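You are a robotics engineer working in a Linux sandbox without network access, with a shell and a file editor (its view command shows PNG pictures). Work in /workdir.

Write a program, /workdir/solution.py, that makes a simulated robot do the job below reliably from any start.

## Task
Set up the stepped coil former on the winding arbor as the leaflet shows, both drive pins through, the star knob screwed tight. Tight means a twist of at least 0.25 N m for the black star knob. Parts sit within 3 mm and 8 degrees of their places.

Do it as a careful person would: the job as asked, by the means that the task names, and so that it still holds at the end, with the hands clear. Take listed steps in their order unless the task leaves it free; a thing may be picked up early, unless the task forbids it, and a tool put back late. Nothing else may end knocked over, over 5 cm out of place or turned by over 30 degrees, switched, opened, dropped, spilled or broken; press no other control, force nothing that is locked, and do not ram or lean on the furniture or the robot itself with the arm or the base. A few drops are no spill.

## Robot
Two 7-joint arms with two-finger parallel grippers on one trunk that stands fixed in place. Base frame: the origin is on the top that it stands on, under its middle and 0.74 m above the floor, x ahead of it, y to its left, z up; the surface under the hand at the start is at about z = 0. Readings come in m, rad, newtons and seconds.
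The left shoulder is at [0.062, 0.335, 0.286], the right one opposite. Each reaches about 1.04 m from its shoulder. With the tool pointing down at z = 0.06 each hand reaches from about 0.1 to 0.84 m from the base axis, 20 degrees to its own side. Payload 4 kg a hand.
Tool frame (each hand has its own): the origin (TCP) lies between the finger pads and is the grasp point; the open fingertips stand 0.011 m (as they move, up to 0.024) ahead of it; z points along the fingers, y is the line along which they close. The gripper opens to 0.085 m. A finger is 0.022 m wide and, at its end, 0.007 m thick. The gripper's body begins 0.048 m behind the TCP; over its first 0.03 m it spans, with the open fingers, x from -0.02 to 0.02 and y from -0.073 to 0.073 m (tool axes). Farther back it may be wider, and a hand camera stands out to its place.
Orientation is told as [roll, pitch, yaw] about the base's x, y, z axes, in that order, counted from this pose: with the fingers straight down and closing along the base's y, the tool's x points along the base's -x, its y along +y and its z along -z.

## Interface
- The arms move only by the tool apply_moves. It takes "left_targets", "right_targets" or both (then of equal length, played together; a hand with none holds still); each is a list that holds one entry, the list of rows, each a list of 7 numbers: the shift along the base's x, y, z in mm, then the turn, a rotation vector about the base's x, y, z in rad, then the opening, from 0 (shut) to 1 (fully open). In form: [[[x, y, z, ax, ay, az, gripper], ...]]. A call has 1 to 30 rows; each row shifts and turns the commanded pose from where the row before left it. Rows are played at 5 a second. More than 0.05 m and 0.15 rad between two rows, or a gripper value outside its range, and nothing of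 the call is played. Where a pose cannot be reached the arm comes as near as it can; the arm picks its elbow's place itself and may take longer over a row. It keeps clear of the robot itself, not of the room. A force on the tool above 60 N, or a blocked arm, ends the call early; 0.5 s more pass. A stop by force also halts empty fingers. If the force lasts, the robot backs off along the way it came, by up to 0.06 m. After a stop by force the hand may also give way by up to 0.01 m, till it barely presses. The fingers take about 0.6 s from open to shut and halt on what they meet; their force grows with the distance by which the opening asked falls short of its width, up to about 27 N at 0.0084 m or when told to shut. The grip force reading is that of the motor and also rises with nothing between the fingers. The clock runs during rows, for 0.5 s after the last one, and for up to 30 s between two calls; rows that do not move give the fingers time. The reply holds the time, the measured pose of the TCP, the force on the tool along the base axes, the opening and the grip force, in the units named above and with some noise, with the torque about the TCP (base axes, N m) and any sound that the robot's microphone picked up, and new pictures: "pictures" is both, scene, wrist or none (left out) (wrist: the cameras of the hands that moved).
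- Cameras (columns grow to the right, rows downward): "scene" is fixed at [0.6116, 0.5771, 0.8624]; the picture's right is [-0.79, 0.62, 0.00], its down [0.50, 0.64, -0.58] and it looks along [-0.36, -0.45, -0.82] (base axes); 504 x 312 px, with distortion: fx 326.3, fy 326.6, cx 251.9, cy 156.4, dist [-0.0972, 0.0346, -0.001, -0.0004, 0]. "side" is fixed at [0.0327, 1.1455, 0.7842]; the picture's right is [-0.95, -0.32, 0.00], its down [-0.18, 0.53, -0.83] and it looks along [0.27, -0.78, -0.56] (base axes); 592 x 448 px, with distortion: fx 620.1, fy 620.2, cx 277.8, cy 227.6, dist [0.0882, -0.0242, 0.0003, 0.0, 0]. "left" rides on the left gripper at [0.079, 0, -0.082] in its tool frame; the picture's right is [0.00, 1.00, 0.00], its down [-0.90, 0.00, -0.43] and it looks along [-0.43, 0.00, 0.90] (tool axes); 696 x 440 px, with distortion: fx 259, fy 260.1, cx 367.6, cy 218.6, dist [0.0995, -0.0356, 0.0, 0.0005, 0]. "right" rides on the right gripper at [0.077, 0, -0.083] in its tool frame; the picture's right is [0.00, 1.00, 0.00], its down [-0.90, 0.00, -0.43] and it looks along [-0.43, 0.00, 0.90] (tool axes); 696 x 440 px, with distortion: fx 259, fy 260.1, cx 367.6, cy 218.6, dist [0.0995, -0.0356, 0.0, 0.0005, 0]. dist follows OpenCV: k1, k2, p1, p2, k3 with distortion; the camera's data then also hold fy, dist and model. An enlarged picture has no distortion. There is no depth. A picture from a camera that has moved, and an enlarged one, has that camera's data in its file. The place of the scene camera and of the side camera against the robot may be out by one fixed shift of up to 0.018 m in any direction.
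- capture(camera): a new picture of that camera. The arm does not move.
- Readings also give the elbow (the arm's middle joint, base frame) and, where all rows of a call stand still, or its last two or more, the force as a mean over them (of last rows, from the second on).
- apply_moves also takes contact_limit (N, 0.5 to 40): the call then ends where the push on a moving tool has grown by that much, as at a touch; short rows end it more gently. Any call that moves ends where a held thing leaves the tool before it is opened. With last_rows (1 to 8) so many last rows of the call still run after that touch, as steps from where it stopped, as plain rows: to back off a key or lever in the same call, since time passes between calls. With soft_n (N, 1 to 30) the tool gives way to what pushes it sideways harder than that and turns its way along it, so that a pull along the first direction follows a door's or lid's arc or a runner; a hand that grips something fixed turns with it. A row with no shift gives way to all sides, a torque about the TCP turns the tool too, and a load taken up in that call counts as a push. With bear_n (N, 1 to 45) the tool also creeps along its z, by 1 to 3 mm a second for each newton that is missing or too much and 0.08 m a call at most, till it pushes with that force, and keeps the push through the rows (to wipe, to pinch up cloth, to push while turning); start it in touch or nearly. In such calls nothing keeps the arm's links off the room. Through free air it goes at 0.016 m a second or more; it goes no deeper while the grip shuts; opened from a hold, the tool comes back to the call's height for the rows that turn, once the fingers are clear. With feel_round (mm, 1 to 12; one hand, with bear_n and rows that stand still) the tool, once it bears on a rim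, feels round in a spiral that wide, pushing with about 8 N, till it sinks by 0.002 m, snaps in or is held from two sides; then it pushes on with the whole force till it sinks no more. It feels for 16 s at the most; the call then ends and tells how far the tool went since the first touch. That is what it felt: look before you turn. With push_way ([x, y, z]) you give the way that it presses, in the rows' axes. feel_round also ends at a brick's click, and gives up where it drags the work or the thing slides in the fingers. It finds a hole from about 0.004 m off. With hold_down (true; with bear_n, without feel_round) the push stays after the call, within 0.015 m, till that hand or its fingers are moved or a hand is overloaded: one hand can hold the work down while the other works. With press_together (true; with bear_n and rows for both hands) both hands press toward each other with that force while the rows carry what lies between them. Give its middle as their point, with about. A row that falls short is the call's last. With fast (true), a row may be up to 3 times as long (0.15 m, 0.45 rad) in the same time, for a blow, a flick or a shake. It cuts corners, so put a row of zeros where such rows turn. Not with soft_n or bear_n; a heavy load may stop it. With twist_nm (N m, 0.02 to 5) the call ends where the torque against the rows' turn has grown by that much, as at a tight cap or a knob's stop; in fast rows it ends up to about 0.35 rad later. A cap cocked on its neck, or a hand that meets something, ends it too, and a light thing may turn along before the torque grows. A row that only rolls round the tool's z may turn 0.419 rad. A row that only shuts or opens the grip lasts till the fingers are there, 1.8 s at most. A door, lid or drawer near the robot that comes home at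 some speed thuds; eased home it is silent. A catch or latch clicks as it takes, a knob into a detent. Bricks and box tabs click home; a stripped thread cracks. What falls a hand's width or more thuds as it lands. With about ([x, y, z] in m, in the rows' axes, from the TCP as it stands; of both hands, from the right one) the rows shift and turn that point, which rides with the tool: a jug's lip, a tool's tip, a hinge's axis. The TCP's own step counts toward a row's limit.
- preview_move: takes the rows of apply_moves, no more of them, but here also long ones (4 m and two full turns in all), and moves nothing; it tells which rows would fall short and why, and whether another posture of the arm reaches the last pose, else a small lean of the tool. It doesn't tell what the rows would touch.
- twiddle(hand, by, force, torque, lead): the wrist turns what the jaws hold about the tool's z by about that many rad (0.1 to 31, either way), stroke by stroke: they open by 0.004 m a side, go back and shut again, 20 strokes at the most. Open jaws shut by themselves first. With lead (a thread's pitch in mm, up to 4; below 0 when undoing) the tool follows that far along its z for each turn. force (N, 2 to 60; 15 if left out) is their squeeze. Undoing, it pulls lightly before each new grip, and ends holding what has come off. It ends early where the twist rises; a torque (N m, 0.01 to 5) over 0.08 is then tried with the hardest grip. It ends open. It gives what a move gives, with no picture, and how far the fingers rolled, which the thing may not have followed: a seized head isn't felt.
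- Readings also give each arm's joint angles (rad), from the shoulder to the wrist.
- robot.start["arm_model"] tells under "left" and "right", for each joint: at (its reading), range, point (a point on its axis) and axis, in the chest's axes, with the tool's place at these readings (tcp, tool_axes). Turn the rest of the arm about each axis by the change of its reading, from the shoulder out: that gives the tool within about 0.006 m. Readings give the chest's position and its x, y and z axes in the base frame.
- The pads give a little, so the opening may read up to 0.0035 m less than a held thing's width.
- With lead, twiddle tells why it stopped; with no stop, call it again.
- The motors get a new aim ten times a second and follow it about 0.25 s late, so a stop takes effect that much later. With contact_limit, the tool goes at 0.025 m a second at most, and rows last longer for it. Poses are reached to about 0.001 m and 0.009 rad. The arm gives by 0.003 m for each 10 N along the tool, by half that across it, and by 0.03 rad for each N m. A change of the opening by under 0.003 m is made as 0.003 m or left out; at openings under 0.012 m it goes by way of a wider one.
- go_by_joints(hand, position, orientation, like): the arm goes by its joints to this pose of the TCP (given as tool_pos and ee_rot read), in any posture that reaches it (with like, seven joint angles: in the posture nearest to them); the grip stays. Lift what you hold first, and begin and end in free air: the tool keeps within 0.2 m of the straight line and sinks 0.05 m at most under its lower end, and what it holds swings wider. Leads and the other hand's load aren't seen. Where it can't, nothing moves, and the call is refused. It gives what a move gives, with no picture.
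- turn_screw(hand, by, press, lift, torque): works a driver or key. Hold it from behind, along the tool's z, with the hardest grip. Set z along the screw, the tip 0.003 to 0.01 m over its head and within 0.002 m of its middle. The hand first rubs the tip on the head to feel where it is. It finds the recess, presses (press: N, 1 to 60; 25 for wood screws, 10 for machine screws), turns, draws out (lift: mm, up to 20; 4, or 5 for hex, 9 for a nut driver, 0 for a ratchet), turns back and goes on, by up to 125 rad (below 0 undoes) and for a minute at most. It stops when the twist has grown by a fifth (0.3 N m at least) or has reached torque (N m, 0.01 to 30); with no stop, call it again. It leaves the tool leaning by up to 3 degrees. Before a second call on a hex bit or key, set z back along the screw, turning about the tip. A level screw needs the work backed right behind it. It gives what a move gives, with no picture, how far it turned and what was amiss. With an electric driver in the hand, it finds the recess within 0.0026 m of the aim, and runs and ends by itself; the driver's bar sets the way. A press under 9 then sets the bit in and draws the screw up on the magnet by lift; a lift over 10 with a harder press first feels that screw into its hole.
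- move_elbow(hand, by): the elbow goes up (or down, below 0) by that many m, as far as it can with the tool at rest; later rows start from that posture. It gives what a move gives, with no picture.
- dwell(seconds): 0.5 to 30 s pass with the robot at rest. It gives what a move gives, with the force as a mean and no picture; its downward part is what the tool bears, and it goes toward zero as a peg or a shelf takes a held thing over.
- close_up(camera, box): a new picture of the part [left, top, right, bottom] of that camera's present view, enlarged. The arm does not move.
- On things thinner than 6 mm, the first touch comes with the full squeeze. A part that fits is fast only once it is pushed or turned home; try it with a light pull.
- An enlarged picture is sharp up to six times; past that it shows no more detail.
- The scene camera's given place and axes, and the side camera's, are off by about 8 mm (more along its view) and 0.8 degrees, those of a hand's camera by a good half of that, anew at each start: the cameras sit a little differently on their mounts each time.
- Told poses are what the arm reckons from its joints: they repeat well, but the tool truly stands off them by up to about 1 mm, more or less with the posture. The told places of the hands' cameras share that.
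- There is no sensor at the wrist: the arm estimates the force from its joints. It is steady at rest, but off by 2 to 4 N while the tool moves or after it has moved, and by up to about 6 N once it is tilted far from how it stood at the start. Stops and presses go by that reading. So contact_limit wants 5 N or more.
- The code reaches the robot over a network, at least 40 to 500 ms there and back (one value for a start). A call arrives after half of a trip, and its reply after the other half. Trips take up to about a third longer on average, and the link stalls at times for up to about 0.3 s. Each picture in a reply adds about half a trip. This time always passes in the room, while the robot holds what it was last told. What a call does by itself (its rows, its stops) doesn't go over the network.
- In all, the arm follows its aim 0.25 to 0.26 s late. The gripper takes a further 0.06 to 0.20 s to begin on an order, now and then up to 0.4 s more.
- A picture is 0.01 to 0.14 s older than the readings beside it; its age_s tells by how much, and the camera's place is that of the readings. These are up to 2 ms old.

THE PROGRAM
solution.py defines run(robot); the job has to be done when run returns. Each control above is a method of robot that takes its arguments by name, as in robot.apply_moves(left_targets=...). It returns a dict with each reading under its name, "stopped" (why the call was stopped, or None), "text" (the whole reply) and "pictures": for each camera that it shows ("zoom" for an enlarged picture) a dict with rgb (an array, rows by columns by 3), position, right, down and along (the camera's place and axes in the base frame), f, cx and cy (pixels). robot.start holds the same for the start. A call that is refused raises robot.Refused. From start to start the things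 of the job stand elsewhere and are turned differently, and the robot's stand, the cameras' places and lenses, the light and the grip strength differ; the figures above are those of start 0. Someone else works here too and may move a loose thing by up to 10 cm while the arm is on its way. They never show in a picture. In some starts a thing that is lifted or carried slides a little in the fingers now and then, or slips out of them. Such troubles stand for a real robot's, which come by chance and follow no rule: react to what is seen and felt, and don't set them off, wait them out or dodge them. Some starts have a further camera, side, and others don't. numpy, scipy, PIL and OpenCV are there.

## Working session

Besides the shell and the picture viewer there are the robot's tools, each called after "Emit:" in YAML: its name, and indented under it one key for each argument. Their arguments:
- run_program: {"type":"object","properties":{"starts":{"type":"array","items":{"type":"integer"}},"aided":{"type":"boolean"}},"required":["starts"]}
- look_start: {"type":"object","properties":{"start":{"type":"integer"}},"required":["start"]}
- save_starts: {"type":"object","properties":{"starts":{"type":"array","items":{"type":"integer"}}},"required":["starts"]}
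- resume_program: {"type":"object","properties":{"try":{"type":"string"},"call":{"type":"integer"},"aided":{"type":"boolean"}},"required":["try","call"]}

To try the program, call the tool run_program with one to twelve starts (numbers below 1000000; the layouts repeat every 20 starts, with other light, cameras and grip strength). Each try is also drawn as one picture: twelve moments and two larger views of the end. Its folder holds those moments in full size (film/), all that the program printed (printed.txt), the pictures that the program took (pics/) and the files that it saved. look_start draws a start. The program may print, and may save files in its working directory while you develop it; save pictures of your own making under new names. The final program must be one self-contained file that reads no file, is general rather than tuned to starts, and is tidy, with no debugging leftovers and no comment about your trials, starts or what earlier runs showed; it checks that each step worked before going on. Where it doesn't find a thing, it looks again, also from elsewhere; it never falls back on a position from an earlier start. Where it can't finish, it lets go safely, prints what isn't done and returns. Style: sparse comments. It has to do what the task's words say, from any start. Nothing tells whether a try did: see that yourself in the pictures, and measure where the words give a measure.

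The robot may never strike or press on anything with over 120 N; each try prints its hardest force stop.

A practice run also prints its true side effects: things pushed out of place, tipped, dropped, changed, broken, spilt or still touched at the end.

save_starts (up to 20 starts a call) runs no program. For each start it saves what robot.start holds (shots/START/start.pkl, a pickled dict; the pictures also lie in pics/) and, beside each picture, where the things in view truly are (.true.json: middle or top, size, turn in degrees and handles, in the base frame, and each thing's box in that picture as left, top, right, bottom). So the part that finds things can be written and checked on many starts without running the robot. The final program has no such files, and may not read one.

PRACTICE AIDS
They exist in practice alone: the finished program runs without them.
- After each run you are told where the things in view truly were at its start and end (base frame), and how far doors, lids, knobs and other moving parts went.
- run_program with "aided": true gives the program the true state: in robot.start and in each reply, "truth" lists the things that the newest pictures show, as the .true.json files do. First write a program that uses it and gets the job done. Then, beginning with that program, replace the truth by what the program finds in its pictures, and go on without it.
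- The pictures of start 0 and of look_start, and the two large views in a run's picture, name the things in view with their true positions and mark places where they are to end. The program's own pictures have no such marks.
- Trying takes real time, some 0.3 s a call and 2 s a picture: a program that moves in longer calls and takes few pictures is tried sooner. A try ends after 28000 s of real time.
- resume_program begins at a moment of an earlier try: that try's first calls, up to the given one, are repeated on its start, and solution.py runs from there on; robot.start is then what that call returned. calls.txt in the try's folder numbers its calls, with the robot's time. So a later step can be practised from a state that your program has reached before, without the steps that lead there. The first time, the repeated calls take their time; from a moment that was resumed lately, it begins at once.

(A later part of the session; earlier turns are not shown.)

```bash
cd /workdir; cat src/c_arm.py src/d_bench.py
```

```text
# ---------------------------------------------------------------- the arms

OPEN = 0.085
SHOULDER, UPPER_ARM, FOREARM, HAND = np.array([0.06, -0.33, 0.2857]), 0.421, 0.3146, 0.31


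class Trouble(Exception):
    """A step did not work and may be tried again. place: where the thing in work is to be looked for anew."""

    def __init__(self, text, place=None):
        super().__init__(text)
        self.place = place


class Arm:
    def __init__(self, robot, name):
        self.robot, self.name, self.side = robot, name, 1 if name == 'right' else -1
        self.model, self.chest = robot.start['arm_model'][name], np.array(robot.start['chest position'])
        self.read(robot.start)
        self.opening = min(self.width, OPEN)
        self.lens = robot.start['pictures'][name]
        self.mount = inv(self.pose) @ camera_pose(self.lens)
        self.fix, self.grey, self.hold = np.eye(4), None, None

    def read(self, reply):
        axes = Rotation.from_euler('xyz', reply[self.name + '_ee_rot']).as_matrix()
        self.pose = frame(reply[self.name + '_tool_pos'], axes) @ DOWN
        self.width, self.force, self.joints = (
            np.array(reply[f'{self.name}_{key}']) for key in ('grip_width', 'force', 'joint angles'))
        self.stopped, self.text = reply['stopped'], reply['text']

    def posture(self, pose):
        """Joint angles for a pose with the elbow straight above the line to the wrist; None out of reach."""
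        wrist = pose[:3, 3] - HAND * pose[:3, 2] - SHOULDER * (1, self.side, 1)
        a, b, d = UPPER_ARM, FOREARM, np.linalg.norm(wrist)
        if not 0.248 < d < 0.715:
            return None
        elbow = PI - np.arccos((a * a + b * b - d * d) / (2 * a * b))
        shoulder = np.arccos(wrist[2] / d) - np.arccos((a * a + d * d - b * b) / (2 * a * d))
        heading = np.arctan2(wrist[1], wrist[0])
        M = inv(turn('z', heading) @ turn('y', shoulder + elbow)) @ pose
        roll, bend, spin = np.arctan2(M[1, 2], M[0, 2]), lean_of(M), np.arctan2(M[2, 1], M[2, 0])
        if abs(roll) > 2:
            roll, bend, spin = wrap(roll + PI), -bend, wrap(spin + PI)
        s = self.side
        return np.array([s * heading, shoulder, 0, elbow, -s * roll, bend, s * spin])

    def forward(self, joints):
        """The tool's pose, and points along the arm, at these joint angles."""
        T, points = shift(*self.chest), []
        for angle, at, point, axis in zip(joints, *(np.array(self.model[k]) for k in ('at', 'point', 'axis'))):
            points.append(apply(T, point))
            T = T @ shift(*point) @ nudge(np.r_[0, 0, 0, axis * (angle - at)]) @ shift(*-point)
        return T @ frame(self.model['tcp'], np.transpose(self.model['tool_axes'])), np.array(points[2:])

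    def rows(self, start, target, step):
        move, spin = target[:3, 3] - start[:3, 3], rotvec(target @ inv(start))
        count = int(max(1, np.ceil(np.linalg.norm(move) / step), np.ceil(np.linalg.norm(spin) / 0.12)))
        return [[*(move / count / MM).tolist(), *(spin / count).tolist(), self.opening / OPEN]] * count

    def play(self, rows, **options):
        for first in range(0, len(rows), 30):
            self.read(self.robot.apply_moves(**{self.name + '_targets': [rows[first:first + 30]]},
                                             pictures='none', **options))
            if self.stopped:
                break
        self.check_hold()

    def check_hold(self):
        if self.hold and self.stopped:
            self.width = self.robot.dwell(seconds=0.8)[self.name + '_grip_width']
        if self.hold and abs(self.width - self.hold.width) > 0.005:
            name, self.hold = self.hold.kind.name, None
            raise Trouble(f'the {name} slipped out of the fingers', self.pose[:3, 3])

    def still(self, count):
        return [[0.0] * 6 + [self.opening / OPEN]] * count

    def check_arrival(self, target):
        if self.stopped:
            raise Trouble(f'the {self.name} arm was stopped: {self.stopped}')
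        if np.linalg.norm((self.pose - target)[:3, 3]) > 0.006 or angle_between(self.pose, target) > 0.06:
            raise Trouble(f'the {self.name} arm fell short of its aim')

    def move(self, target, step=0.025):
        self.play(self.rows(self.pose, target, step) + self.still(1))
        self.check_arrival(target)

    def creep(self, *legs, limit=8):
        """Goes through (pose, metres a row) legs, and stops at a touch."""
        starts = [self.pose] + [pose for pose, _ in legs]
        rows = [row for start, (pose, step) in zip(starts, legs) for row in self.rows(start, pose, step)]
        self.play(rows + self.still(1), contact_limit=limit)

    def settle(self, target, tolerance=0.35 * MM):
        for _ in range(3):
            off = inv(target) @ self.pose
            if np.linalg.norm(off[:3, 3]) < tolerance and np.linalg.norm(rotvec(off)) < 0.006:
                return
            self.move(target)

    def grip(self, opening):
        self.opening, self.hold = float(np.clip(opening, 0, OPEN)), None
        self.play(self.still(2))

    def reaches(self, target):
        rows = self.rows(self.pose, target, 0.04)[:30]
        return 'fall short' not in self.robot.preview_move(**{self.name + '_targets': [rows]})['text']

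    def swing(self, target):
        """Goes to a pose by the joints; False if the robot finds no way there."""
        angles = Rotation.from_matrix((target @ DOWN)[:3, :3]).as_euler('xyz')
        joints = self.posture(target)
        try:
            self.read(self.robot.go_by_joints(hand=self.name, position=target[:3, 3].tolist(), orientation=angles.tolist(),
                                              like=(self.joints if joints is None else joints).tolist()))
        except self.robot.Refused:
            return False
        self.check_hold()
        self.check_arrival(target)
        return True

    def look(self, point=None, radius=0.0):
        """A picture of all that the camera sees, or an enlarged one round a point."""
        if point is None:
            picture = self.robot.capture(camera=self.name)['pictures'][self.name]
        else:
            q = apply(inv(self.pose @ self.mount @ self.fix), point)
            size = np.array(self.lens['rgb'].shape[1::-1])
            half = np.clip(self.lens['f'] * radius / max(q[2], 0.03), 40, 350)
            middle = np.clip(pixels(self.lens, q), 20, size - 20)
            box = np.r_[np.maximum(middle - half, 0), np.minimum(middle + half, size)]
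            picture = self.robot.close_up(camera=self.name, box=[int(b) for b in box])['pictures']['zoom']
        return View(picture, self.fix, camera_pose(picture) @ inv(self.mount), float(self.width), self.grey)


# ---------------------------------------------------------------- what lies where

LOOSE = list(dict.fromkeys(STACK)) + [PIN, COLLAR, KNOB]
RIBS, PIN_FOOT = 0.016, 0.004
LEVELS = {'plate': (RIBS, 0.0), 'pin': (PIN_FOOT,)}
LEAFLET_SLOPE = np.radians(63)
WHOLE_BENCH = np.array([0.31, -0.05]), (0.36, 0.62)
BOARD = [Solid(np.eye(4), 0.28, 0.17, 0.008)] + [Solid(shift(x), 0.008, 0.16, RIBS) for x in (-0.1, -0.044, 0.044, 0.1)]
SLOTS = [shift(x, y, RIBS) for x in (0.072, -0.072) for y in (0.045, -0.045)]
HOLDER = [Solid(np.eye(4), 0.092, 0.032, 0.04), Solid(np.eye(4), 0.128, 0.026, 0.006)]
ROBOT = [rod(0.06, -0.33, 0, 0.33, 0.05), rod(0.06, 0.33, 0, 0.33, 0.05), rod(0, 0, 0, 0.05, 0.048),
         rod(0, 0, 0, 0.09, 0.038), Solid(shift(-0.02, 0, 0.08), 0.19, 0.06, 0.03),
         bar((0.015, 0, 0.1), (-0.12, 0, 0.7), 0.05, 0.05)]


class Thing:
    """examined: its whole pose was found from two sides, as it may not stand upright."""

    def __init__(self, kind, pose, score=1.0, examined=False):
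        self.kind, self.pose, self.score, self.examined = kind, pose, score, examined

    @property
    def place(self):
        return apply(self.pose, self.kind.middle)

    def shown_in(self, view, solids=()):
        """Whether the view has a clear sight of the place, and the thing's colour is there."""
        core = apply(self.pose, self.kind.core)
        return COLOUR[self.kind.family](*np.median(view.colours(core), 0)) and view.shows(core, solids).mean() > 0.7

    def overlaps(self, other):
        if self.kind is not other.kind and (self.examined or other.examined):
            return False
        return np.linalg.norm((self.place - other.place)[:2]) < 0.35 * (self.kind.width + other.kind.width)


def nearest_level(kind, pose):
    return min(LEVELS.get(kind.family, ()) + (0.0,), key=lambda z: abs(z - pose[2, 3]))


def measure(view, kind, pose, solids, reach=1.6 * MM):
    """Refines the pose of an upright thing; a plate or block may also lie a little askew."""
    spin = 0.08 if kind.period else 0
    if kind in STACK:
        pose, share = fit([view], kind, pose, (3 * MM, 3 * MM, 4 * MM, 0.05, 0.05, spin), solids, reach)
        level = nearest_level(kind, pose)
        if abs(level - pose[2, 3]) > 0.002 + 0.012 * np.linalg.norm(pose[:3, 3] - view.eye) or lean_of(pose) > 0.07:
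            return pose, 0.9 * share
        pose = flat(*view.along_ray(pose[:3, 3], level), yaw_of(pose))
    return fit([view], kind, pose, (3 * MM, 3 * MM, 0, 0, 0, spin), solids, reach)


def find(view, kind, centre, half, solids=(), levels=None, step=2 * MM):
    """All upright things of a kind that a view shows on a patch of the bench."""
    found = []
    for level in levels or LEVELS.get(kind.family, (0.0,)):
        if kind is PIN:
            heads = view.blobs(flat(*centre[:2], level + PIN.middle[2]), half, 'pin')
            guesses = [(0.6, flat(*middle[:2], level)) for middle, area in heads if 8e-5 < area < 5e-4]
        else:
            guesses = view.search(kind, flat(*centre[:2], level + kind.height), half, step, count=80)
        for score, pose in guesses:
            if Thing(kind, pose).shown_in(view, solids):
                pose, share = measure(view, kind, pose, solids, 1.5 * step)
                if share > 0.5 and score * share > 0.22:
                    unlikely = kind.family == 'plate' and pose[2, 3] < RIBS / 2
                    found.append(Thing(kind, pose, score * share * (0.75 if unlikely else 1)))
    return found


def would_stay(kind, pose, solids):
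    """Whether a thing's middle is over the places where it touches the bench or the solids."""
    skin = apply(pose, kind.skin)
    touching = skin[np.min([skin[:, 2]] + [s.distance(skin) for s in solids], 0) < 0.003] - apply(pose, kind.middle)
    return len(touching) > 0 and (touching @ ring(1, 0, 12)[:, :3].T).max(0).min() > -0.004


def identify(views, kind, place, levels, solids):
    """The whole pose of a thing that lies any way near a place, from two views; None if it is not there."""
    slack, best = (3 * MM, 3 * MM, 3 * MM, 0.1, 0.1, 0.1 if kind.period else 0), (0.0, None)
    for view, other in (views, views[::-1]):
        for pose in view.guesses(kind, place, levels):
            pose = fit([view], kind, pose, slack, solids, 3 * MM, True)[0]
            middle = apply(pose, kind.middle)
            slides = [shift(*view.along_ray(middle, middle[2] + z) - middle) @ pose for z in np.arange(-12, 13) * MM]
            pose = other.best_of(other.edges(kind, pose), np.array(slides))
            for reach in (3 * MM, 1.5 * MM):
                pose, share = fit(views, kind, pose, slack, solids, reach, True)
            possible = apply(pose, kind.skin)[:, 2].min() > -0.003 and clearance(apply(pose, kind.core), solids) > -MM
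            if share > 0.5 and possible and any(Thing(kind, pose).shown_in(v, solids) for v in views):
                coloured = np.mean([v.has(kind.family, apply(pose, kind.core)) for v in views])
                best = max(best, (share + 0.15 * (coloured + would_stay(kind, pose, solids)), pose), key=lambda pair: pair[0])
        if best[0] > 1.08:
            break
    pose = best[1]
    if pose is None:
        return None
    if pose[2, 2] < 0 and kind not in (PIN, KNOB):
        pose = pose @ shift(z=kind.height) @ turn('x', PI)
    if lean_of(pose) < 0.06 and abs(nearest_level(kind, pose) - pose[2, 3]) < 0.002:
        pose = flat(*apply(pose, kind.middle)[:2], nearest_level(kind, pose), yaw_of(pose))
    return Thing(kind, pose, np.inf, True)


def distinct(things):
    kept = []
    for thing in sorted(things, key=lambda t: -t.score):
        if not any(thing.overlaps(other) for other in kept):
            kept.append(thing)
    return kept


def find_leaflet(views):
    """The leaflet's lower front edge: the pose at which it is white inside its borders and not outside."""
    def border(inset):
        up = np.r_[np.full(20, inset), np.tile(np.linspace(0.02, 0.2, 8), 2)]
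        across = np.r_[np.linspace(-0.19, 0.19, 20), np.repeat([inset - 0.21, 0.21 - inset], 8)]
        slope = np.where(up > 0, LEAFLET_SLOPE, 0)
        return np.column_stack([up * np.cos(slope), across, up * np.sin(slope)])

    def white(view, points):
        c = view.colours(points)
        return np.clip(c[..., 0] / 0.4, 0, 1) * (np.abs(c[..., 1:]).max(-1) < 0.18)

    best = 0, 0.55, 0.0, 0.0
    for reach, step, inset in ((np.array([0.2, 0.36, 0.6]), (0.01, 0.02, 0.05), 0.014),
                               (np.array([0.015, 0.03, 0.06]), (0.003, 0.005, 0.012), 0.005)):
        xs, ys, yaws = (np.arange(-r, r, s) + b for r, s, b in zip(reach, step, best[1:]))
        places = np.stack(np.meshgrid(xs, ys, [0]), -1).reshape(-1, 1, 3)
        scored = []
        for yaw in yaws:
            inner, outer = (places + apply(turn('z', yaw), border(i)) for i in (inset, -inset))
            gain = sum((white(v, inner) - white(v, outer)) * v.shows(inner) * v.shows(outer) for v in views).sum(1)
            scored.append((gain.max(), *places[gain.argmax(), 0, :2], yaw))
        best = max(scored)
    return flat(best[1], best[2], 0, best[3]) if best[0] > 8 else None


class Bench:
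    """What the robot knows of the bench: the fixed solids, the loose things and what is on the arbor."""

    def __init__(self, arbor, leaflet):
        x, y = arbor[:2, 3]
        self.arbor, self.things, self.mounted = arbor, [], []
        self.holder, self.board, self.slots, self.board_votes = [], [], [], 1
        self.leaflet = Solid(leaflet @ turn('y', PI / 2 - LEAFLET_SLOPE) @ shift(0.065), 0.14, 0.44, 0.297)
        self.walls = [Solid(shift(x, y - 0.8, -0.1), 3, 0.4, 1.5), Solid(shift(x + 0.6, y, -0.1), 0.4, 3, 1.5)]
        self.reels = [Solid(shift(x + 0.34, y + 0.48 * side), 0.1, 0.19, 0.082) for side in (1, -1)]

    def tall(self):
        return [self.leaflet] + self.walls + ROBOT

    def on_arbor(self):
        return [s for kind, seat in [(ARBOR, np.eye(4))] + self.mounted for s in kind.at(self.arbor @ seat)]

    def screens(self):
        return self.tall() + self.reels + self.holder + self.on_arbor()

    def solids(self, but=None):
        loose = [s for thing in self.things if thing is not but for s in thing.kind.at(thing.pose)]
        return self.screens() + self.board + loose

    def known(self, kind):
        return [thing for thing in self.things if thing.kind is kind]

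    def left_over(self, kind):
        return STACK.count(kind) + {PIN: 2, COLLAR: 1, KNOB: 1}.get(kind, 0) - sum(k is kind for k, _ in self.mounted)

    def levels(self, place, reach):
        """The heights of the bench and of the highest things on which something near this place may lie."""
        tops = [(s, s.pose[2, 3] + s.size[2]) for s in self.solids() if lean_of(s.pose) < 0.1]
        near = {round(top, 3) for s, top in tops if top < 0.105 and s.distance(np.r_[place[:2], top]) < reach}
        return [0.0] + sorted(near)[-2:]

    def suspects(self, view, kind, near):
        """Places that have a kind's colour with nothing known to account for it, the nearest first."""
        others = [(t.kind, t.pose) for t in self.things] + [(k, self.arbor @ seat) for k, seat in self.mounted]
        alike = [s for k, pose in others if k.family == kind.family for s in k.at(pose)]
        if kind.family == 'block':
            alike += self.holder + self.board
        blobs = view.blobs(flat(*WHOLE_BENCH[0], 0.005), WHOLE_BENCH[1], 'black' if kind is KNOB else kind.family,
                           self.tall() + self.reels + alike)
        places = [middle for middle, area in blobs if area > max(6e-5, 0.08 * kind.length * kind.width)]
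        return sorted(places, key=lambda place: np.linalg.norm(place[:2] - near[:2]))

    def update(self, things):
        things = distinct(things)
        self.things = [t for kind in LOOSE for t in [t for t in things if t.kind is kind][:self.left_over(kind)]]

    def notice(self, views, centre, half):
        """Brings the list of loose things up to date from what these views show of a patch."""
        screens, seen = self.screens(), []
        for view, kind in itertools.product(views, filter(self.left_over, LOOSE)):
            for thing in find(view, kind, centre, half, screens):
                thing.score /= np.sqrt(np.linalg.norm(thing.pose[:3, 3] - view.eye))
                seen.append(thing)
        for thing in self.things:
            rim = apply(thing.pose, thing.kind.outline[:, :3])
            inside = np.all(np.abs(thing.place[:2] - centre[:2]) < np.array(half) - 0.005)
            sights = [thing.shown_in(v) for v in views if inside and v.shows(rim, screens).all()]
            thing.score *= 0.5 if sights else 1
            if thing.examined or all(sights):
                seen.append(thing)
        self.update(seen)
        self.place_stands()

    def refind_arbor(self, view):
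        """Finds the arbor after it was moved; its turn shows in what is uppermost on it."""
        for _, pose in view.search(ARBOR, flat(*self.arbor[:2, 3], FLANGE), (0.12, 0.12), MM, [yaw_of(self.arbor)]):
            kind, seat = ([(ARBOR, np.eye(4))] + self.mounted[:len(STACK)])[-1]
            turned = np.array([pose @ turn('z', yaw) for yaw in np.arange(-PI / 2, PI / 2, 0.01)])
            self.arbor = view.best_of(moved_edges(seat, kind.edges), turned)

    def place_stands(self):
        """Puts the pin holder and the board where the parts on them show them to be."""
        pins = [t.pose[:3, 3] for t in self.known(PIN) if not t.examined]
        if len(pins) == 2 and not self.holder and abs(np.linalg.norm(pins[0] - pins[1]) - 0.044) < 0.01:
            pose = flat(*np.mean(pins, 0)[:2], 0, np.arctan2(*(pins[0] - pins[1])[1::-1]))
            self.holder = [s.moved(pose) for s in HOLDER]
        middles = [t.pose @ slot for t in self.things if t.kind.family == 'plate' and t.pose[2, 3] > RIBS / 2 for slot in SLOTS]
        for middle in middles:
            votes = [m for m in middles if apart(m, middle) < 0.012]
            if len(votes) > self.board_votes:
                pose = flat(*np.mean(votes, 0)[:2, 3], 0, np.angle(sum(np.exp(2j * yaw_of(m)) for m in votes)) / 2)
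                self.board, self.slots = [s.moved(pose) for s in BOARD], [pose @ slot for slot in SLOTS]
                self.board_votes = len(votes)
```

```bash
cd /workdir; cat src/e_plan.py src/f_work.py
```

```text
# ---------------------------------------------------------------- choosing a grip

# How far the fingertips reach past the middle of what they grip, best first.
BITES = {'plate': (0.005, 0.0015, 0.0008), 'block': (0.005, 0.0002), 'collar': (0.005,), 'knob': (0.0095, 0.005),
         'pin': (0.0048,)}
TILTS = (0, 0.12, 0.24, 0.33, 0.42, 0.52, 0.62, 0.7, -0.2, -0.33, -0.45, -0.58, -0.7)
PARK = {'right': flat(0.36, -0.36, 0.48, -PI / 2) @ DOWN, 'left': flat(0.28, 0.58, 0.45, PI / 2) @ DOWN}
DROPS = np.array([0.5, 1.5, 3, 4.5, 6, 8, 10, 13, 16, 20, 25, 30]) * MM
CARRY, RETREAT, FINGER, LYING_PIN = 0.21, 0.035, 0.022, 1.51


def pinch(tilt, bite, width):
    """The tool's pose at which the pads, tilted about y, reach bite under the origin and are centred on it."""
    slope, depth, side = max(np.tan(abs(tilt)), 1e-6), max(bite, 0.002), 1 if tilt > 0 else -1
    across = min(depth / slope, FINGER / np.cos(tilt) - depth * slope) - depth * slope
    return shift(side * across / 2, 0, -bite) @ turn('y', tilt) @ shift(-side * FINGER / 2) @ DOWN @ shift(z=-tip_reach(width))


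def slant(tool):
    """The tool's lean from straight down; it counts double where the camera is underneath."""
    return lean_of(tool @ DOWN) * (2 if tool[2, 0] < -0.05 else 1)


def aloft(pose, kind=None):
    return at_height(pose, CARRY + 0.07 * (kind is PIN))


class Grip:
    """A way to hold a thing. In the thing's frame, once that is turned by spin, tool is the tool's pose
    and out the way in which the hand comes and goes. mounts: it may also serve on the arbor."""

    def __init__(self, arm, kind, spin, hold, tilt, bite, width, gaps, mounts):
        self.arm, self.kind, self.spin, self.width, self.gaps = arm, kind, spin, width, gaps
        self.tool, self.out, self.opening = hold @ pinch(tilt, bite, width), hold[:3, 2], None
        self.mounts = mounts and lean_of(self.tool @ DOWN) < {PIN: 1.1, KNOB: 0.03}.get(kind, 0.72)

    def on(self, pose, back=0.0):
        return pose @ turn('z', self.spin) @ shift(*back * self.out) @ self.tool

    def load(self):
        """Points on the held thing, in the tool's frame."""
        return apply(inv(self.tool), self.kind.skin)

    def resting(self, lean):
        """The pose in which to let go on the bench: as near to the thing's rest as this lean of the tool allows."""
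        rests = [turn('y', LYING_PIN), turn('y', -LYING_PIN)] if self.kind is PIN else [np.eye(4)]
        pose = min(rests, key=lambda rest: slant(rest @ self.tool))
        tool = pose @ self.tool
        axis = np.cross(tool[:3, 2] - 0.05 * tool[:3, 0], (0, 0, -1)) + 1e-9
        pose = nudge(np.r_[0, 0, 0, axis / np.linalg.norm(axis) * max(0, lean_of(tool @ DOWN) - lean)]) @ pose
        pose = shift(*-apply(pose, (0, 0, self.kind.height / 2))) @ pose
        foot = apply(pose, self.kind.skin)[:, 2].min()
        hand = apply(pose @ self.tool, np.vstack([gripper_points(self.width + gap) for gap in (0, 0.012)]))[:, 2].min()
        return shift(z=max(0.0005 - foot, 0.0015 - hand)) @ pose if foot - hand < 0.005 else None


def holds(kind, up):
    """Where the pads may close on a thing, given the vertical in its frame. Each is a cost and a Grip's last
    arguments; y of the hold is the closing line."""
    def level(hold):
        x, _, z = up @ hold[:3, :3]
        return hold @ turn('y', np.arctan2(x, z))

    gaps, offsets = (0.02, 0.012, 0.007), [0]
    if kind in STACK:
        end = kind.length / 2 - kind.solids[0].corner + 0.004
        offsets += [0.007, -0.007, 0.015, -0.015, end, -end]
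    for x, tilt in itertools.product(offsets, TILTS):
        middle, cost = shift(x, 0, kind.middle[2]), 15 * abs(x) + 600 * x * x
        if abs(up[1]) < 0.6:
            for rank, bite in enumerate(BITES[kind.family]):
                yield cost + 0.2 * rank, (level(middle), tilt, bite, kind.width, gaps, abs(x) < 0.016)
        if kind in STACK and abs(up[2]) < 0.7:
            for roll in (PI / 2, -PI / 2):
                yield cost, (level(middle @ turn('x', roll)), tilt, 0.013 - kind.width / 2, kind.height, gaps, False)
    # One fingertip's corner in the square hole, the other finger on a long side.
    for side, tilt in itertools.product((1, -1), TILTS):
        bite = min((HOLE - 0.002) * abs(np.sin(2 * tilt)) / 2, kind.height - 0.0012)
        if kind in STACK and bite > 0.003 and up[2] > 0.6:
            hold = shift(0, side * (kind.width + HOLE) / 4, kind.height)
            yield 2 - 300 * bite, (hold, tilt, bite, (kind.width - HOLE) / 2, (0.0055,), False)


class Planner:
    def __init__(self, arms, bench):
        self.arms, self.bench, self.shunned = arms, bench, []

    def strain(self, arm, pose, kind):
        """How awkward it is to come down to a pose; inf where the arm cannot."""
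        low, high = arm.posture(pose), arm.posture(aloft(pose, kind))
        if low is None or high is None or max(abs(high[5]), abs(low[5])) > 1.95:
            return np.inf
        spin = max(abs(high[6]), abs(high[6] + 0.4 * wrap(low[6] - high[6], PI)))
        if spin > 2.8:
            return np.inf
        across = max(0, arm.side * pose[1, 3])
        return 0.05 * spin + max(0, spin - 2.3) + 2 * max(0, low[3] - 2.42) + max(0, 1.0 - low[3]) + across

    def crowding(self, arm, pose, openings, solids):
        """How tight it is round the hand and arm at a pose and above it; inf where they would touch something."""
        points, posture = apply(pose, np.vstack([gripper_points(o) for o in openings])), arm.posture(pose)
        if posture is None or points[:, 2].min() < 0.0005 or clearance(points[::9], solids, 0.002) < 0.0015:
            return np.inf
        idle = PARK['left' if arm.name == 'right' else 'right']
        joints = arm.forward(posture)[1]
        links = np.linspace(joints[:-1], joints[1:], 4).reshape(-1, 3)
        swept = np.vstack([points] + [points[k::3] + (0, 0, z) for k, z in enumerate((0.012, 0.03, 0.06))])
        room = min(clearance(swept, solids, 0.01),
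                   clearance(points, self.bench.tall() + [rod(*idle[:2, 3], idle[2, 3] - 0.03, 1, 0.11)], 0.02) - 0.008,
                   clearance(links, self.bench.walls + [self.bench.leaflet], 0.08) - 0.06)
        return np.inf if room < 0.0015 else 90 * max(0, 0.009 - room)

    def placing(self, grip, ways, solids, backs=(0.0,)):
        """The best of several (cost, pose) ways to put a held thing somewhere, with the arm's cost added.
        backs: how far the hand is also to draw back along its fingers."""
        best = np.inf, None
        for cost, way in cheapest(ways):
            cost += self.strain(grip.arm, way @ grip.tool, grip.kind)
            for back in backs:
                if cost < best[0]:
                    pose = shift(z=0.005) @ way @ grip.tool @ shift(z=-back)
                    cost += self.crowding(grip.arm, pose, [grip.width + 0.012], solids)
            best = cheapest([best, (cost, way)])[0]
        return best

    def drop(self, grip, goal):
        """How far over its goal a thing has to be let go, for the hand to stay clear of the arbor and the stack."""
        points = apply(goal @ grip.tool, np.vstack([gripper_points(grip.width + gap) for gap in (0, 0.012)]))
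        points = points[np.argsort(points[:, 2])[:max(1, np.sum(points[:, 2] < TIP + 0.004))]]
        solids = [rod(0, 0, 0.108, TIP + MM, 0.0065).moved(self.bench.arbor)] + self.bench.on_arbor()
        return next((z for z in DROPS if all(s.distance(points + (0, 0, z)).min() > MM for s in solids)), np.inf)

    def mounting(self, grip, goal, thing=None, near=None):
        """The cost of bringing a held thing to its seat, and the best way round for it there.
        near: a pose of the tool from which it is not to turn much."""
        ways = []
        for yaw in np.arange(0, 6.2, PI / 6 if grip.kind is PIN else PI):
            way = goal @ turn('z', yaw)
            cost = 0.3 * (abs(np.sin(yaw)) > 0.1) + (0 if near is None else min(1, angle_between(near, way @ grip.tool)))
            ways.append((cost + 50 * self.drop(grip, way), way))
        return self.placing(grip, ways, [s for s in self.bench.solids(thing) if apart(s.pose, self.bench.arbor) > 0.03])

    def grips(self, thing):
        kind, up = thing.kind, thing.pose[2, :3]
        spins = np.arange(0, 6.2, kind.period or PI / 6)
        if kind not in STACK and 0.1 < lean_of(thing.pose) < PI - 0.1:
            spins = np.arctan2(up[1], up[0]) + np.array([0, PI])
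        for spin in spins:
            for arm, (cost, hold) in itertools.product(self.arms, holds(kind, up @ turn('z', spin)[:3, :3])):
                grip = Grip(arm, kind, spin, *hold)
                pose = grip.on(thing.pose)
                if not any(arm is a and np.abs(pose - other).max() < 0.05 for a, other in self.shunned):
                    yield cost + (slant(pose) + slant(grip.tool)) / 2 + max(0, lean_of(grip.tool @ DOWN) - 0.65), grip

    def choose(self, thing, goal=None, near=None):
        """The best grip on a thing; with a goal, one that also serves there. near: an arm that is at hand."""
        options = []
        for cost, grip in self.grips(thing):
            if near:
                cost += 0.3 * min(1, angle_between(near.pose, grip.on(thing.pose))) + 0.5 * (grip.arm is not near)
            if goal is None or grip.mounts:
                options.append((cost, grip))
        solids, best, at_goal = self.bench.solids(thing), (np.inf, None), {}
        for cost, grip in cheapest(options):
            if cost >= best[0]:
                break
            pose, key = grip.on(thing.pose), (grip.arm.name, *grip.tool.round(4).ravel())
            cost += self.strain(grip.arm, pose, grip.kind)
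            if goal is not None and cost < best[0]:
                if key not in at_goal:
                    at_goal[key] = self.mounting(grip, goal, thing)[0]
                cost += at_goal[key]
            for gap in grip.gaps:
                total = cost + 30 * (0.02 - gap)
                if total < best[0]:
                    total += self.crowding(grip.arm, pose, [grip.width, grip.width + gap], solids)
                    if total < best[0]:
                        best, grip.opening = (total, grip), grip.width + gap
        return best[1]

    def free_spot(self, grip, goal):
        """A clear place and pose in which the arm can set down what it holds, so that it is easy to take again."""
        bench, kind, spots = self.bench, grip.kind, []
        solids, shoulder = bench.solids(), SHOULDER[:2] * (1, grip.arm.side)
        for x, y in itertools.product(np.arange(0.16, 0.52, 0.03), np.arange(-0.45, 0.46, 0.03)):
            spot, reach = shift(x, y), np.linalg.norm((x, y) - shoulder)
            room = clearance(np.array([[x, y, 0.004]]), solids, 0.11)
            if 0.29 < reach < 0.55 and room > kind.span / 2 + 0.012:
                spots.append((0.1 * abs(reach - 0.38) + 0.1 * apart(spot, bench.arbor) - room, spot, PI / 4))
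        if kind.family == 'plate':
            spots += [(-1, slot, PI) for slot in bench.slots
                      if clearance(apply(slot @ shift(z=0.004), kind.skin), solids) > 0.003]
        rests = [rest for rest in map(grip.resting, (1.2, 0.95, 0.75)) if rest is not None]
        for limit, rest, (_, spot, step) in itertools.product((0.6, np.inf), rests, cheapest(spots)[:30]):
            ways = [spot @ turn('z', yaw) @ rest for yaw in np.arange(0, 6.2, step)]
            cost, way = self.placing(grip, [(0.2 * abs(way[0, 0]), way) for way in ways], solids, (0.0, RETREAT))
            if cost < limit and (kind is not PIN or limit > 1 or self.choose(Thing(PIN, way), goal)):
                return way
        return None


# ---------------------------------------------------------------- getting about and looking round

# Hand, x, y, yaw. The first three cover the bench; the others are for a second look.
LOOKOUTS = [(0, 0.33, -0.30, -1.57), (1, 0.33, 0.27, 1.57), (0, 0.33, 0.0, -1.57),
            (0, 0.30, -0.36, -0.3), (0, 0.30, -0.12, -2.7), (1, 0.30, 0.10, 0.3), (1, 0.36, 0.42, 2.7)]


class Workplace:
    def __init__(self, robot):
        self.robot, self.arms = robot, [Arm(robot, 'right'), Arm(robot, 'left')]
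        self.bench, self.planner, self.searched = None, None, []

    def clear_way(self, arm, stops):
        """Whether hand and load stay clear of everything on the way through these joint angles."""
        points = np.vstack([gripper_points(arm.opening)[::4]] + ([arm.hold.load()] if arm.hold else []))
        solids = self.bench.solids()
        poses = [arm.forward(q)[0] for a, b in zip(stops, stops[1:]) for q in np.linspace(a, b, 24)]
        room = np.array([clearance(apply(pose, points), solids, 0.025) for pose in poses])
        return room.min() > min(room[0], room[-1]) - 0.004

    def fly(self, arm, target):
        """Goes up, over to the place by the joints, and down."""
        floor = aloft(target, arm.hold and arm.hold.kind)[2, 3]
        for height, detour in itertools.product(floor + np.array([0, 0.05, 0.1]), range(3)):
            if arm.pose[2, 3] < height - 0.01:
                arm.move(at_height(arm.pose, height))
            over = at_height(target, max(height, target[2, 3]))
            end, middle = arm.posture(over), arm.posture(flat(0.33, -0.15 * arm.side, height + 0.05) @ DOWN)[:6]
            if end is None:
                break
            stops = [[], [(arm.joints + end) / 2], [np.r_[middle, arm.joints[6]], np.r_[middle, end[6]]]][detour]
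            if self.bench is None or self.clear_way(arm, [arm.joints] + stops + [end]):
                if all(arm.swing(arm.forward(joints)[0]) for joints in stops) and arm.swing(over):
                    return arm.move(target) if target[2, 3] < height else None
        raise Trouble(f'there is no clear way for the {arm.name} arm')

    def glide(self, arm, target):
        """Goes straight to a pose nearby if the arm can, else as in fly."""
        places = np.linspace(arm.pose[:3, 3], target[:3, 3], 8)
        if angle_between(arm.pose, target) < 0.35 and all(arm.posture(frame(p, target[:3, :3])) is not None for p in places):
            return arm.move(target)
        self.fly(arm, target)

    def park(self, arm):
        if np.linalg.norm((arm.pose - PARK[arm.name])[:3, 3]) > 0.02:
            self.fly(arm, PARK[arm.name])

    def travel(self, arm, target):
        self.park(self.arms[arm is self.arms[0]])
        self.fly(arm, target)

    def look_out(self, hand, x, y, yaw):
        arm = self.arms[hand]
        (self.travel if self.bench or abs(y) < 0.2 else self.fly)(arm, flat(x, y, 0.33, yaw) @ DOWN)
        view = arm.look()
        if arm.grey is None:
            view.grey = arm.grey = view.bench_grey()
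        return view

    def survey(self):
        """Finds the leaflet's stand and the arbor, sets the cameras right on the arbor, and lists the parts."""
        left, views = self.arms[1], []
        left.move(flat(0.33, max(0.3, left.pose[1, 3]), 0.33) @ DOWN)
        for lookout in LOOKOUTS:
            views.append(self.look_out(*lookout))
            leaflet = find_leaflet(views) if len(views) > 2 else None
            if leaflet is not None:
                screens = Bench(np.eye(4), leaflet).tall()[:1] + ROBOT
                arbors = distinct(thing for view in views for thing in
                                  find(view, ARBOR, (0.35, 0), (0.2, 0.3), screens, (-0.008, 0, 0.008)))
                if arbors:
                    break
        else:
            raise Trouble('the arbor and the leaflet were not found')
        self.bench = Bench(at_height(arbors[0].pose, 0), leaflet)
        self.planner = Planner(self.arms, self.bench)
        first, second = (self.calibrate(arm) for arm in self.arms)
        self.bench.arbor = second @ turn('z', wrap(yaw_of(first) - yaw_of(second), PI) / 2)
        for view, (hand, *_) in zip(views, LOOKOUTS):
            view.camera = view.told @ self.arms[hand].fix
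        self.bench.notice(views, *WHOLE_BENCH)

    def calibrate(self, arm):
        """Finds how the camera sits on the hand, from views of the arbor from three sides."""
        for height in (0.16, 0.19, 0.22):
            views, poses = [], []
            for yaw in (0.3, 1.57, 2.9):
                over = flat(*self.bench.arbor[:2, 3], height, -arm.side * yaw) @ DOWN
                if not (views and arm.swing(over)):
                    self.travel(arm, over)
                views.append(arm.look(apply(self.bench.arbor, (0, 0, 0.02)), 0.085))
                pose = spot_arbor(views[-1], self.bench.arbor, 0.03)
                poses.append(pose @ turn('z', PI) if poses and angle_between(pose, poses[0]) > PI / 2 else pose)
            fix, arbor, share = solve_mount(views, poses)
            if share > 0.5:
                arm.fix, self.bench.arbor = fix, arbor
                return arbor
        raise Trouble(f'the {arm.name} camera gives no steady view of the arbor')

    def peer(self, place, views=()):
        """Brings a hand to where its camera sees a place well, and from another side than these views did."""
        round_it = place + [(0.015, 0, 0.01), (-0.015, 0, 0.01), (0, 0.015, 0.01), (0, -0.015, 0.01)]
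        screens, solids, options = self.bench.screens(), self.bench.solids(), []
        for arm, yaw, x, y in itertools.product(self.arms, np.arange(0, 6, PI / 4), *[(-0.1, -0.05, 0, 0.05, 0.1)] * 2):
            pose = flat(place[0] + x, place[1] + y, CARRY + place[2] / 2, yaw) @ DOWN
            eye = (pose @ arm.mount)[:3, 3]
            if apply(inv(pose), place)[0] > -0.06 and all(np.linalg.norm(eye - view.eye) > 0.12 for view in views):
                cost = self.planner.strain(arm, pose, None) + 6 * np.hypot(x, y) + 0.3 * (arm.pose[2, 3] > 0.4)
                options.append((cost, arm, pose, eye))
        best = np.inf, None, None
        for cost, arm, pose, eye in cheapest(options):
            if cost < best[0]:
                cost += np.any([s.hides(round_it, eye, 0) for s in screens], 0).mean()
                best = cheapest([best, (cost + self.planner.crowding(arm, pose, [OPEN], solids), arm, pose)])[0]
        _, arm, pose = best
        if arm:
            self.travel(arm, pose)
            arm.grip(OPEN)
        return arm

    def examine(self, kind, place):
        """Looks at a place from two sides for a thing that may lie any way there, and tells whether it is found."""
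        views, levels = [], self.bench.levels(place, 0.005 + kind.length / 3)
        if all(np.linalg.norm(place - other) > 0.02 for other in self.searched):
            self.searched.append(place)
            while len(views) < 2 and (arm := self.peer(place, views)):
                views.append(arm.look(place, kind.span * (1 if kind is PIN else 0.5) + 0.035))
        thing = len(views) == 2 and identify(views, kind, place, levels, self.bench.solids())
        if thing:
            self.bench.update(self.bench.things + [thing])
        return bool(thing)

    def locate(self, kind, place):
        """Finds a thing again that fell near a place or did not lie there as expected."""
        bench, self.searched = self.bench, []
        place = np.r_[place[:2], max(bench.levels(place, 0.012)) + 0.005]
        arm = self.peer(place)
        if arm:
            view = arm.look()
            bench.notice([view], place, (0.2, 0.2))
            bench.things = [t for t in bench.things if t.kind is not kind or np.linalg.norm((t.place - place)[:2]) > 0.025]
            if len(bench.known(kind)) < bench.left_over(kind):
                places = [p for p in bench.suspects(view, kind, place)[:3] if np.linalg.norm(p - place) < 0.25]
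                places.insert(0 if place[2] > 0.03 else len(places), place)
                any(self.examine(kind, p) for p in places)

    def seek(self, kind):
        """The known things of a kind; where there is none, it looks round till it finds one."""
        bench = self.bench
        for lookout in LOOKOUTS:
            if not bench.known(kind):
                view = self.look_out(*lookout)
                bench.notice([view], *WHOLE_BENCH)
                if not bench.known(kind):
                    any(self.examine(kind, place) for place in bench.suspects(view, kind, view.eye)[:3])
        if not bench.known(kind):
            self.searched = []
            raise Trouble(f'no {kind.name} is to be seen', bench.arbor[:3, 3])
        return bench.known(kind)


def spot_arbor(view, near, half):
    """The bare arbor's pose in a view whose camera may be a little out of place."""
    found = [hit for z in np.arange(-0.012, 0.013, 0.006) for hit in
             view.search(ARBOR, flat(*near[:2, 3], FLANGE + z), (half, half), MM, [0.0], floor=0)]
    slack = (5 * MM, 5 * MM, 5 * MM, 0.005, 0.005)
    pose = fit([view], ARBOR, max(found, key=lambda hit: hit[0])[1], slack + (0,), reach=2.5 * MM)[0]
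    turned = np.array([pose @ turn('z', yaw) for yaw in np.arange(0, PI, 0.04)])
    return fit([view], ARBOR, view.best_of(ARBOR.edges[len(ARBOR.outline):], turned), slack + (0.05,))[0]
```

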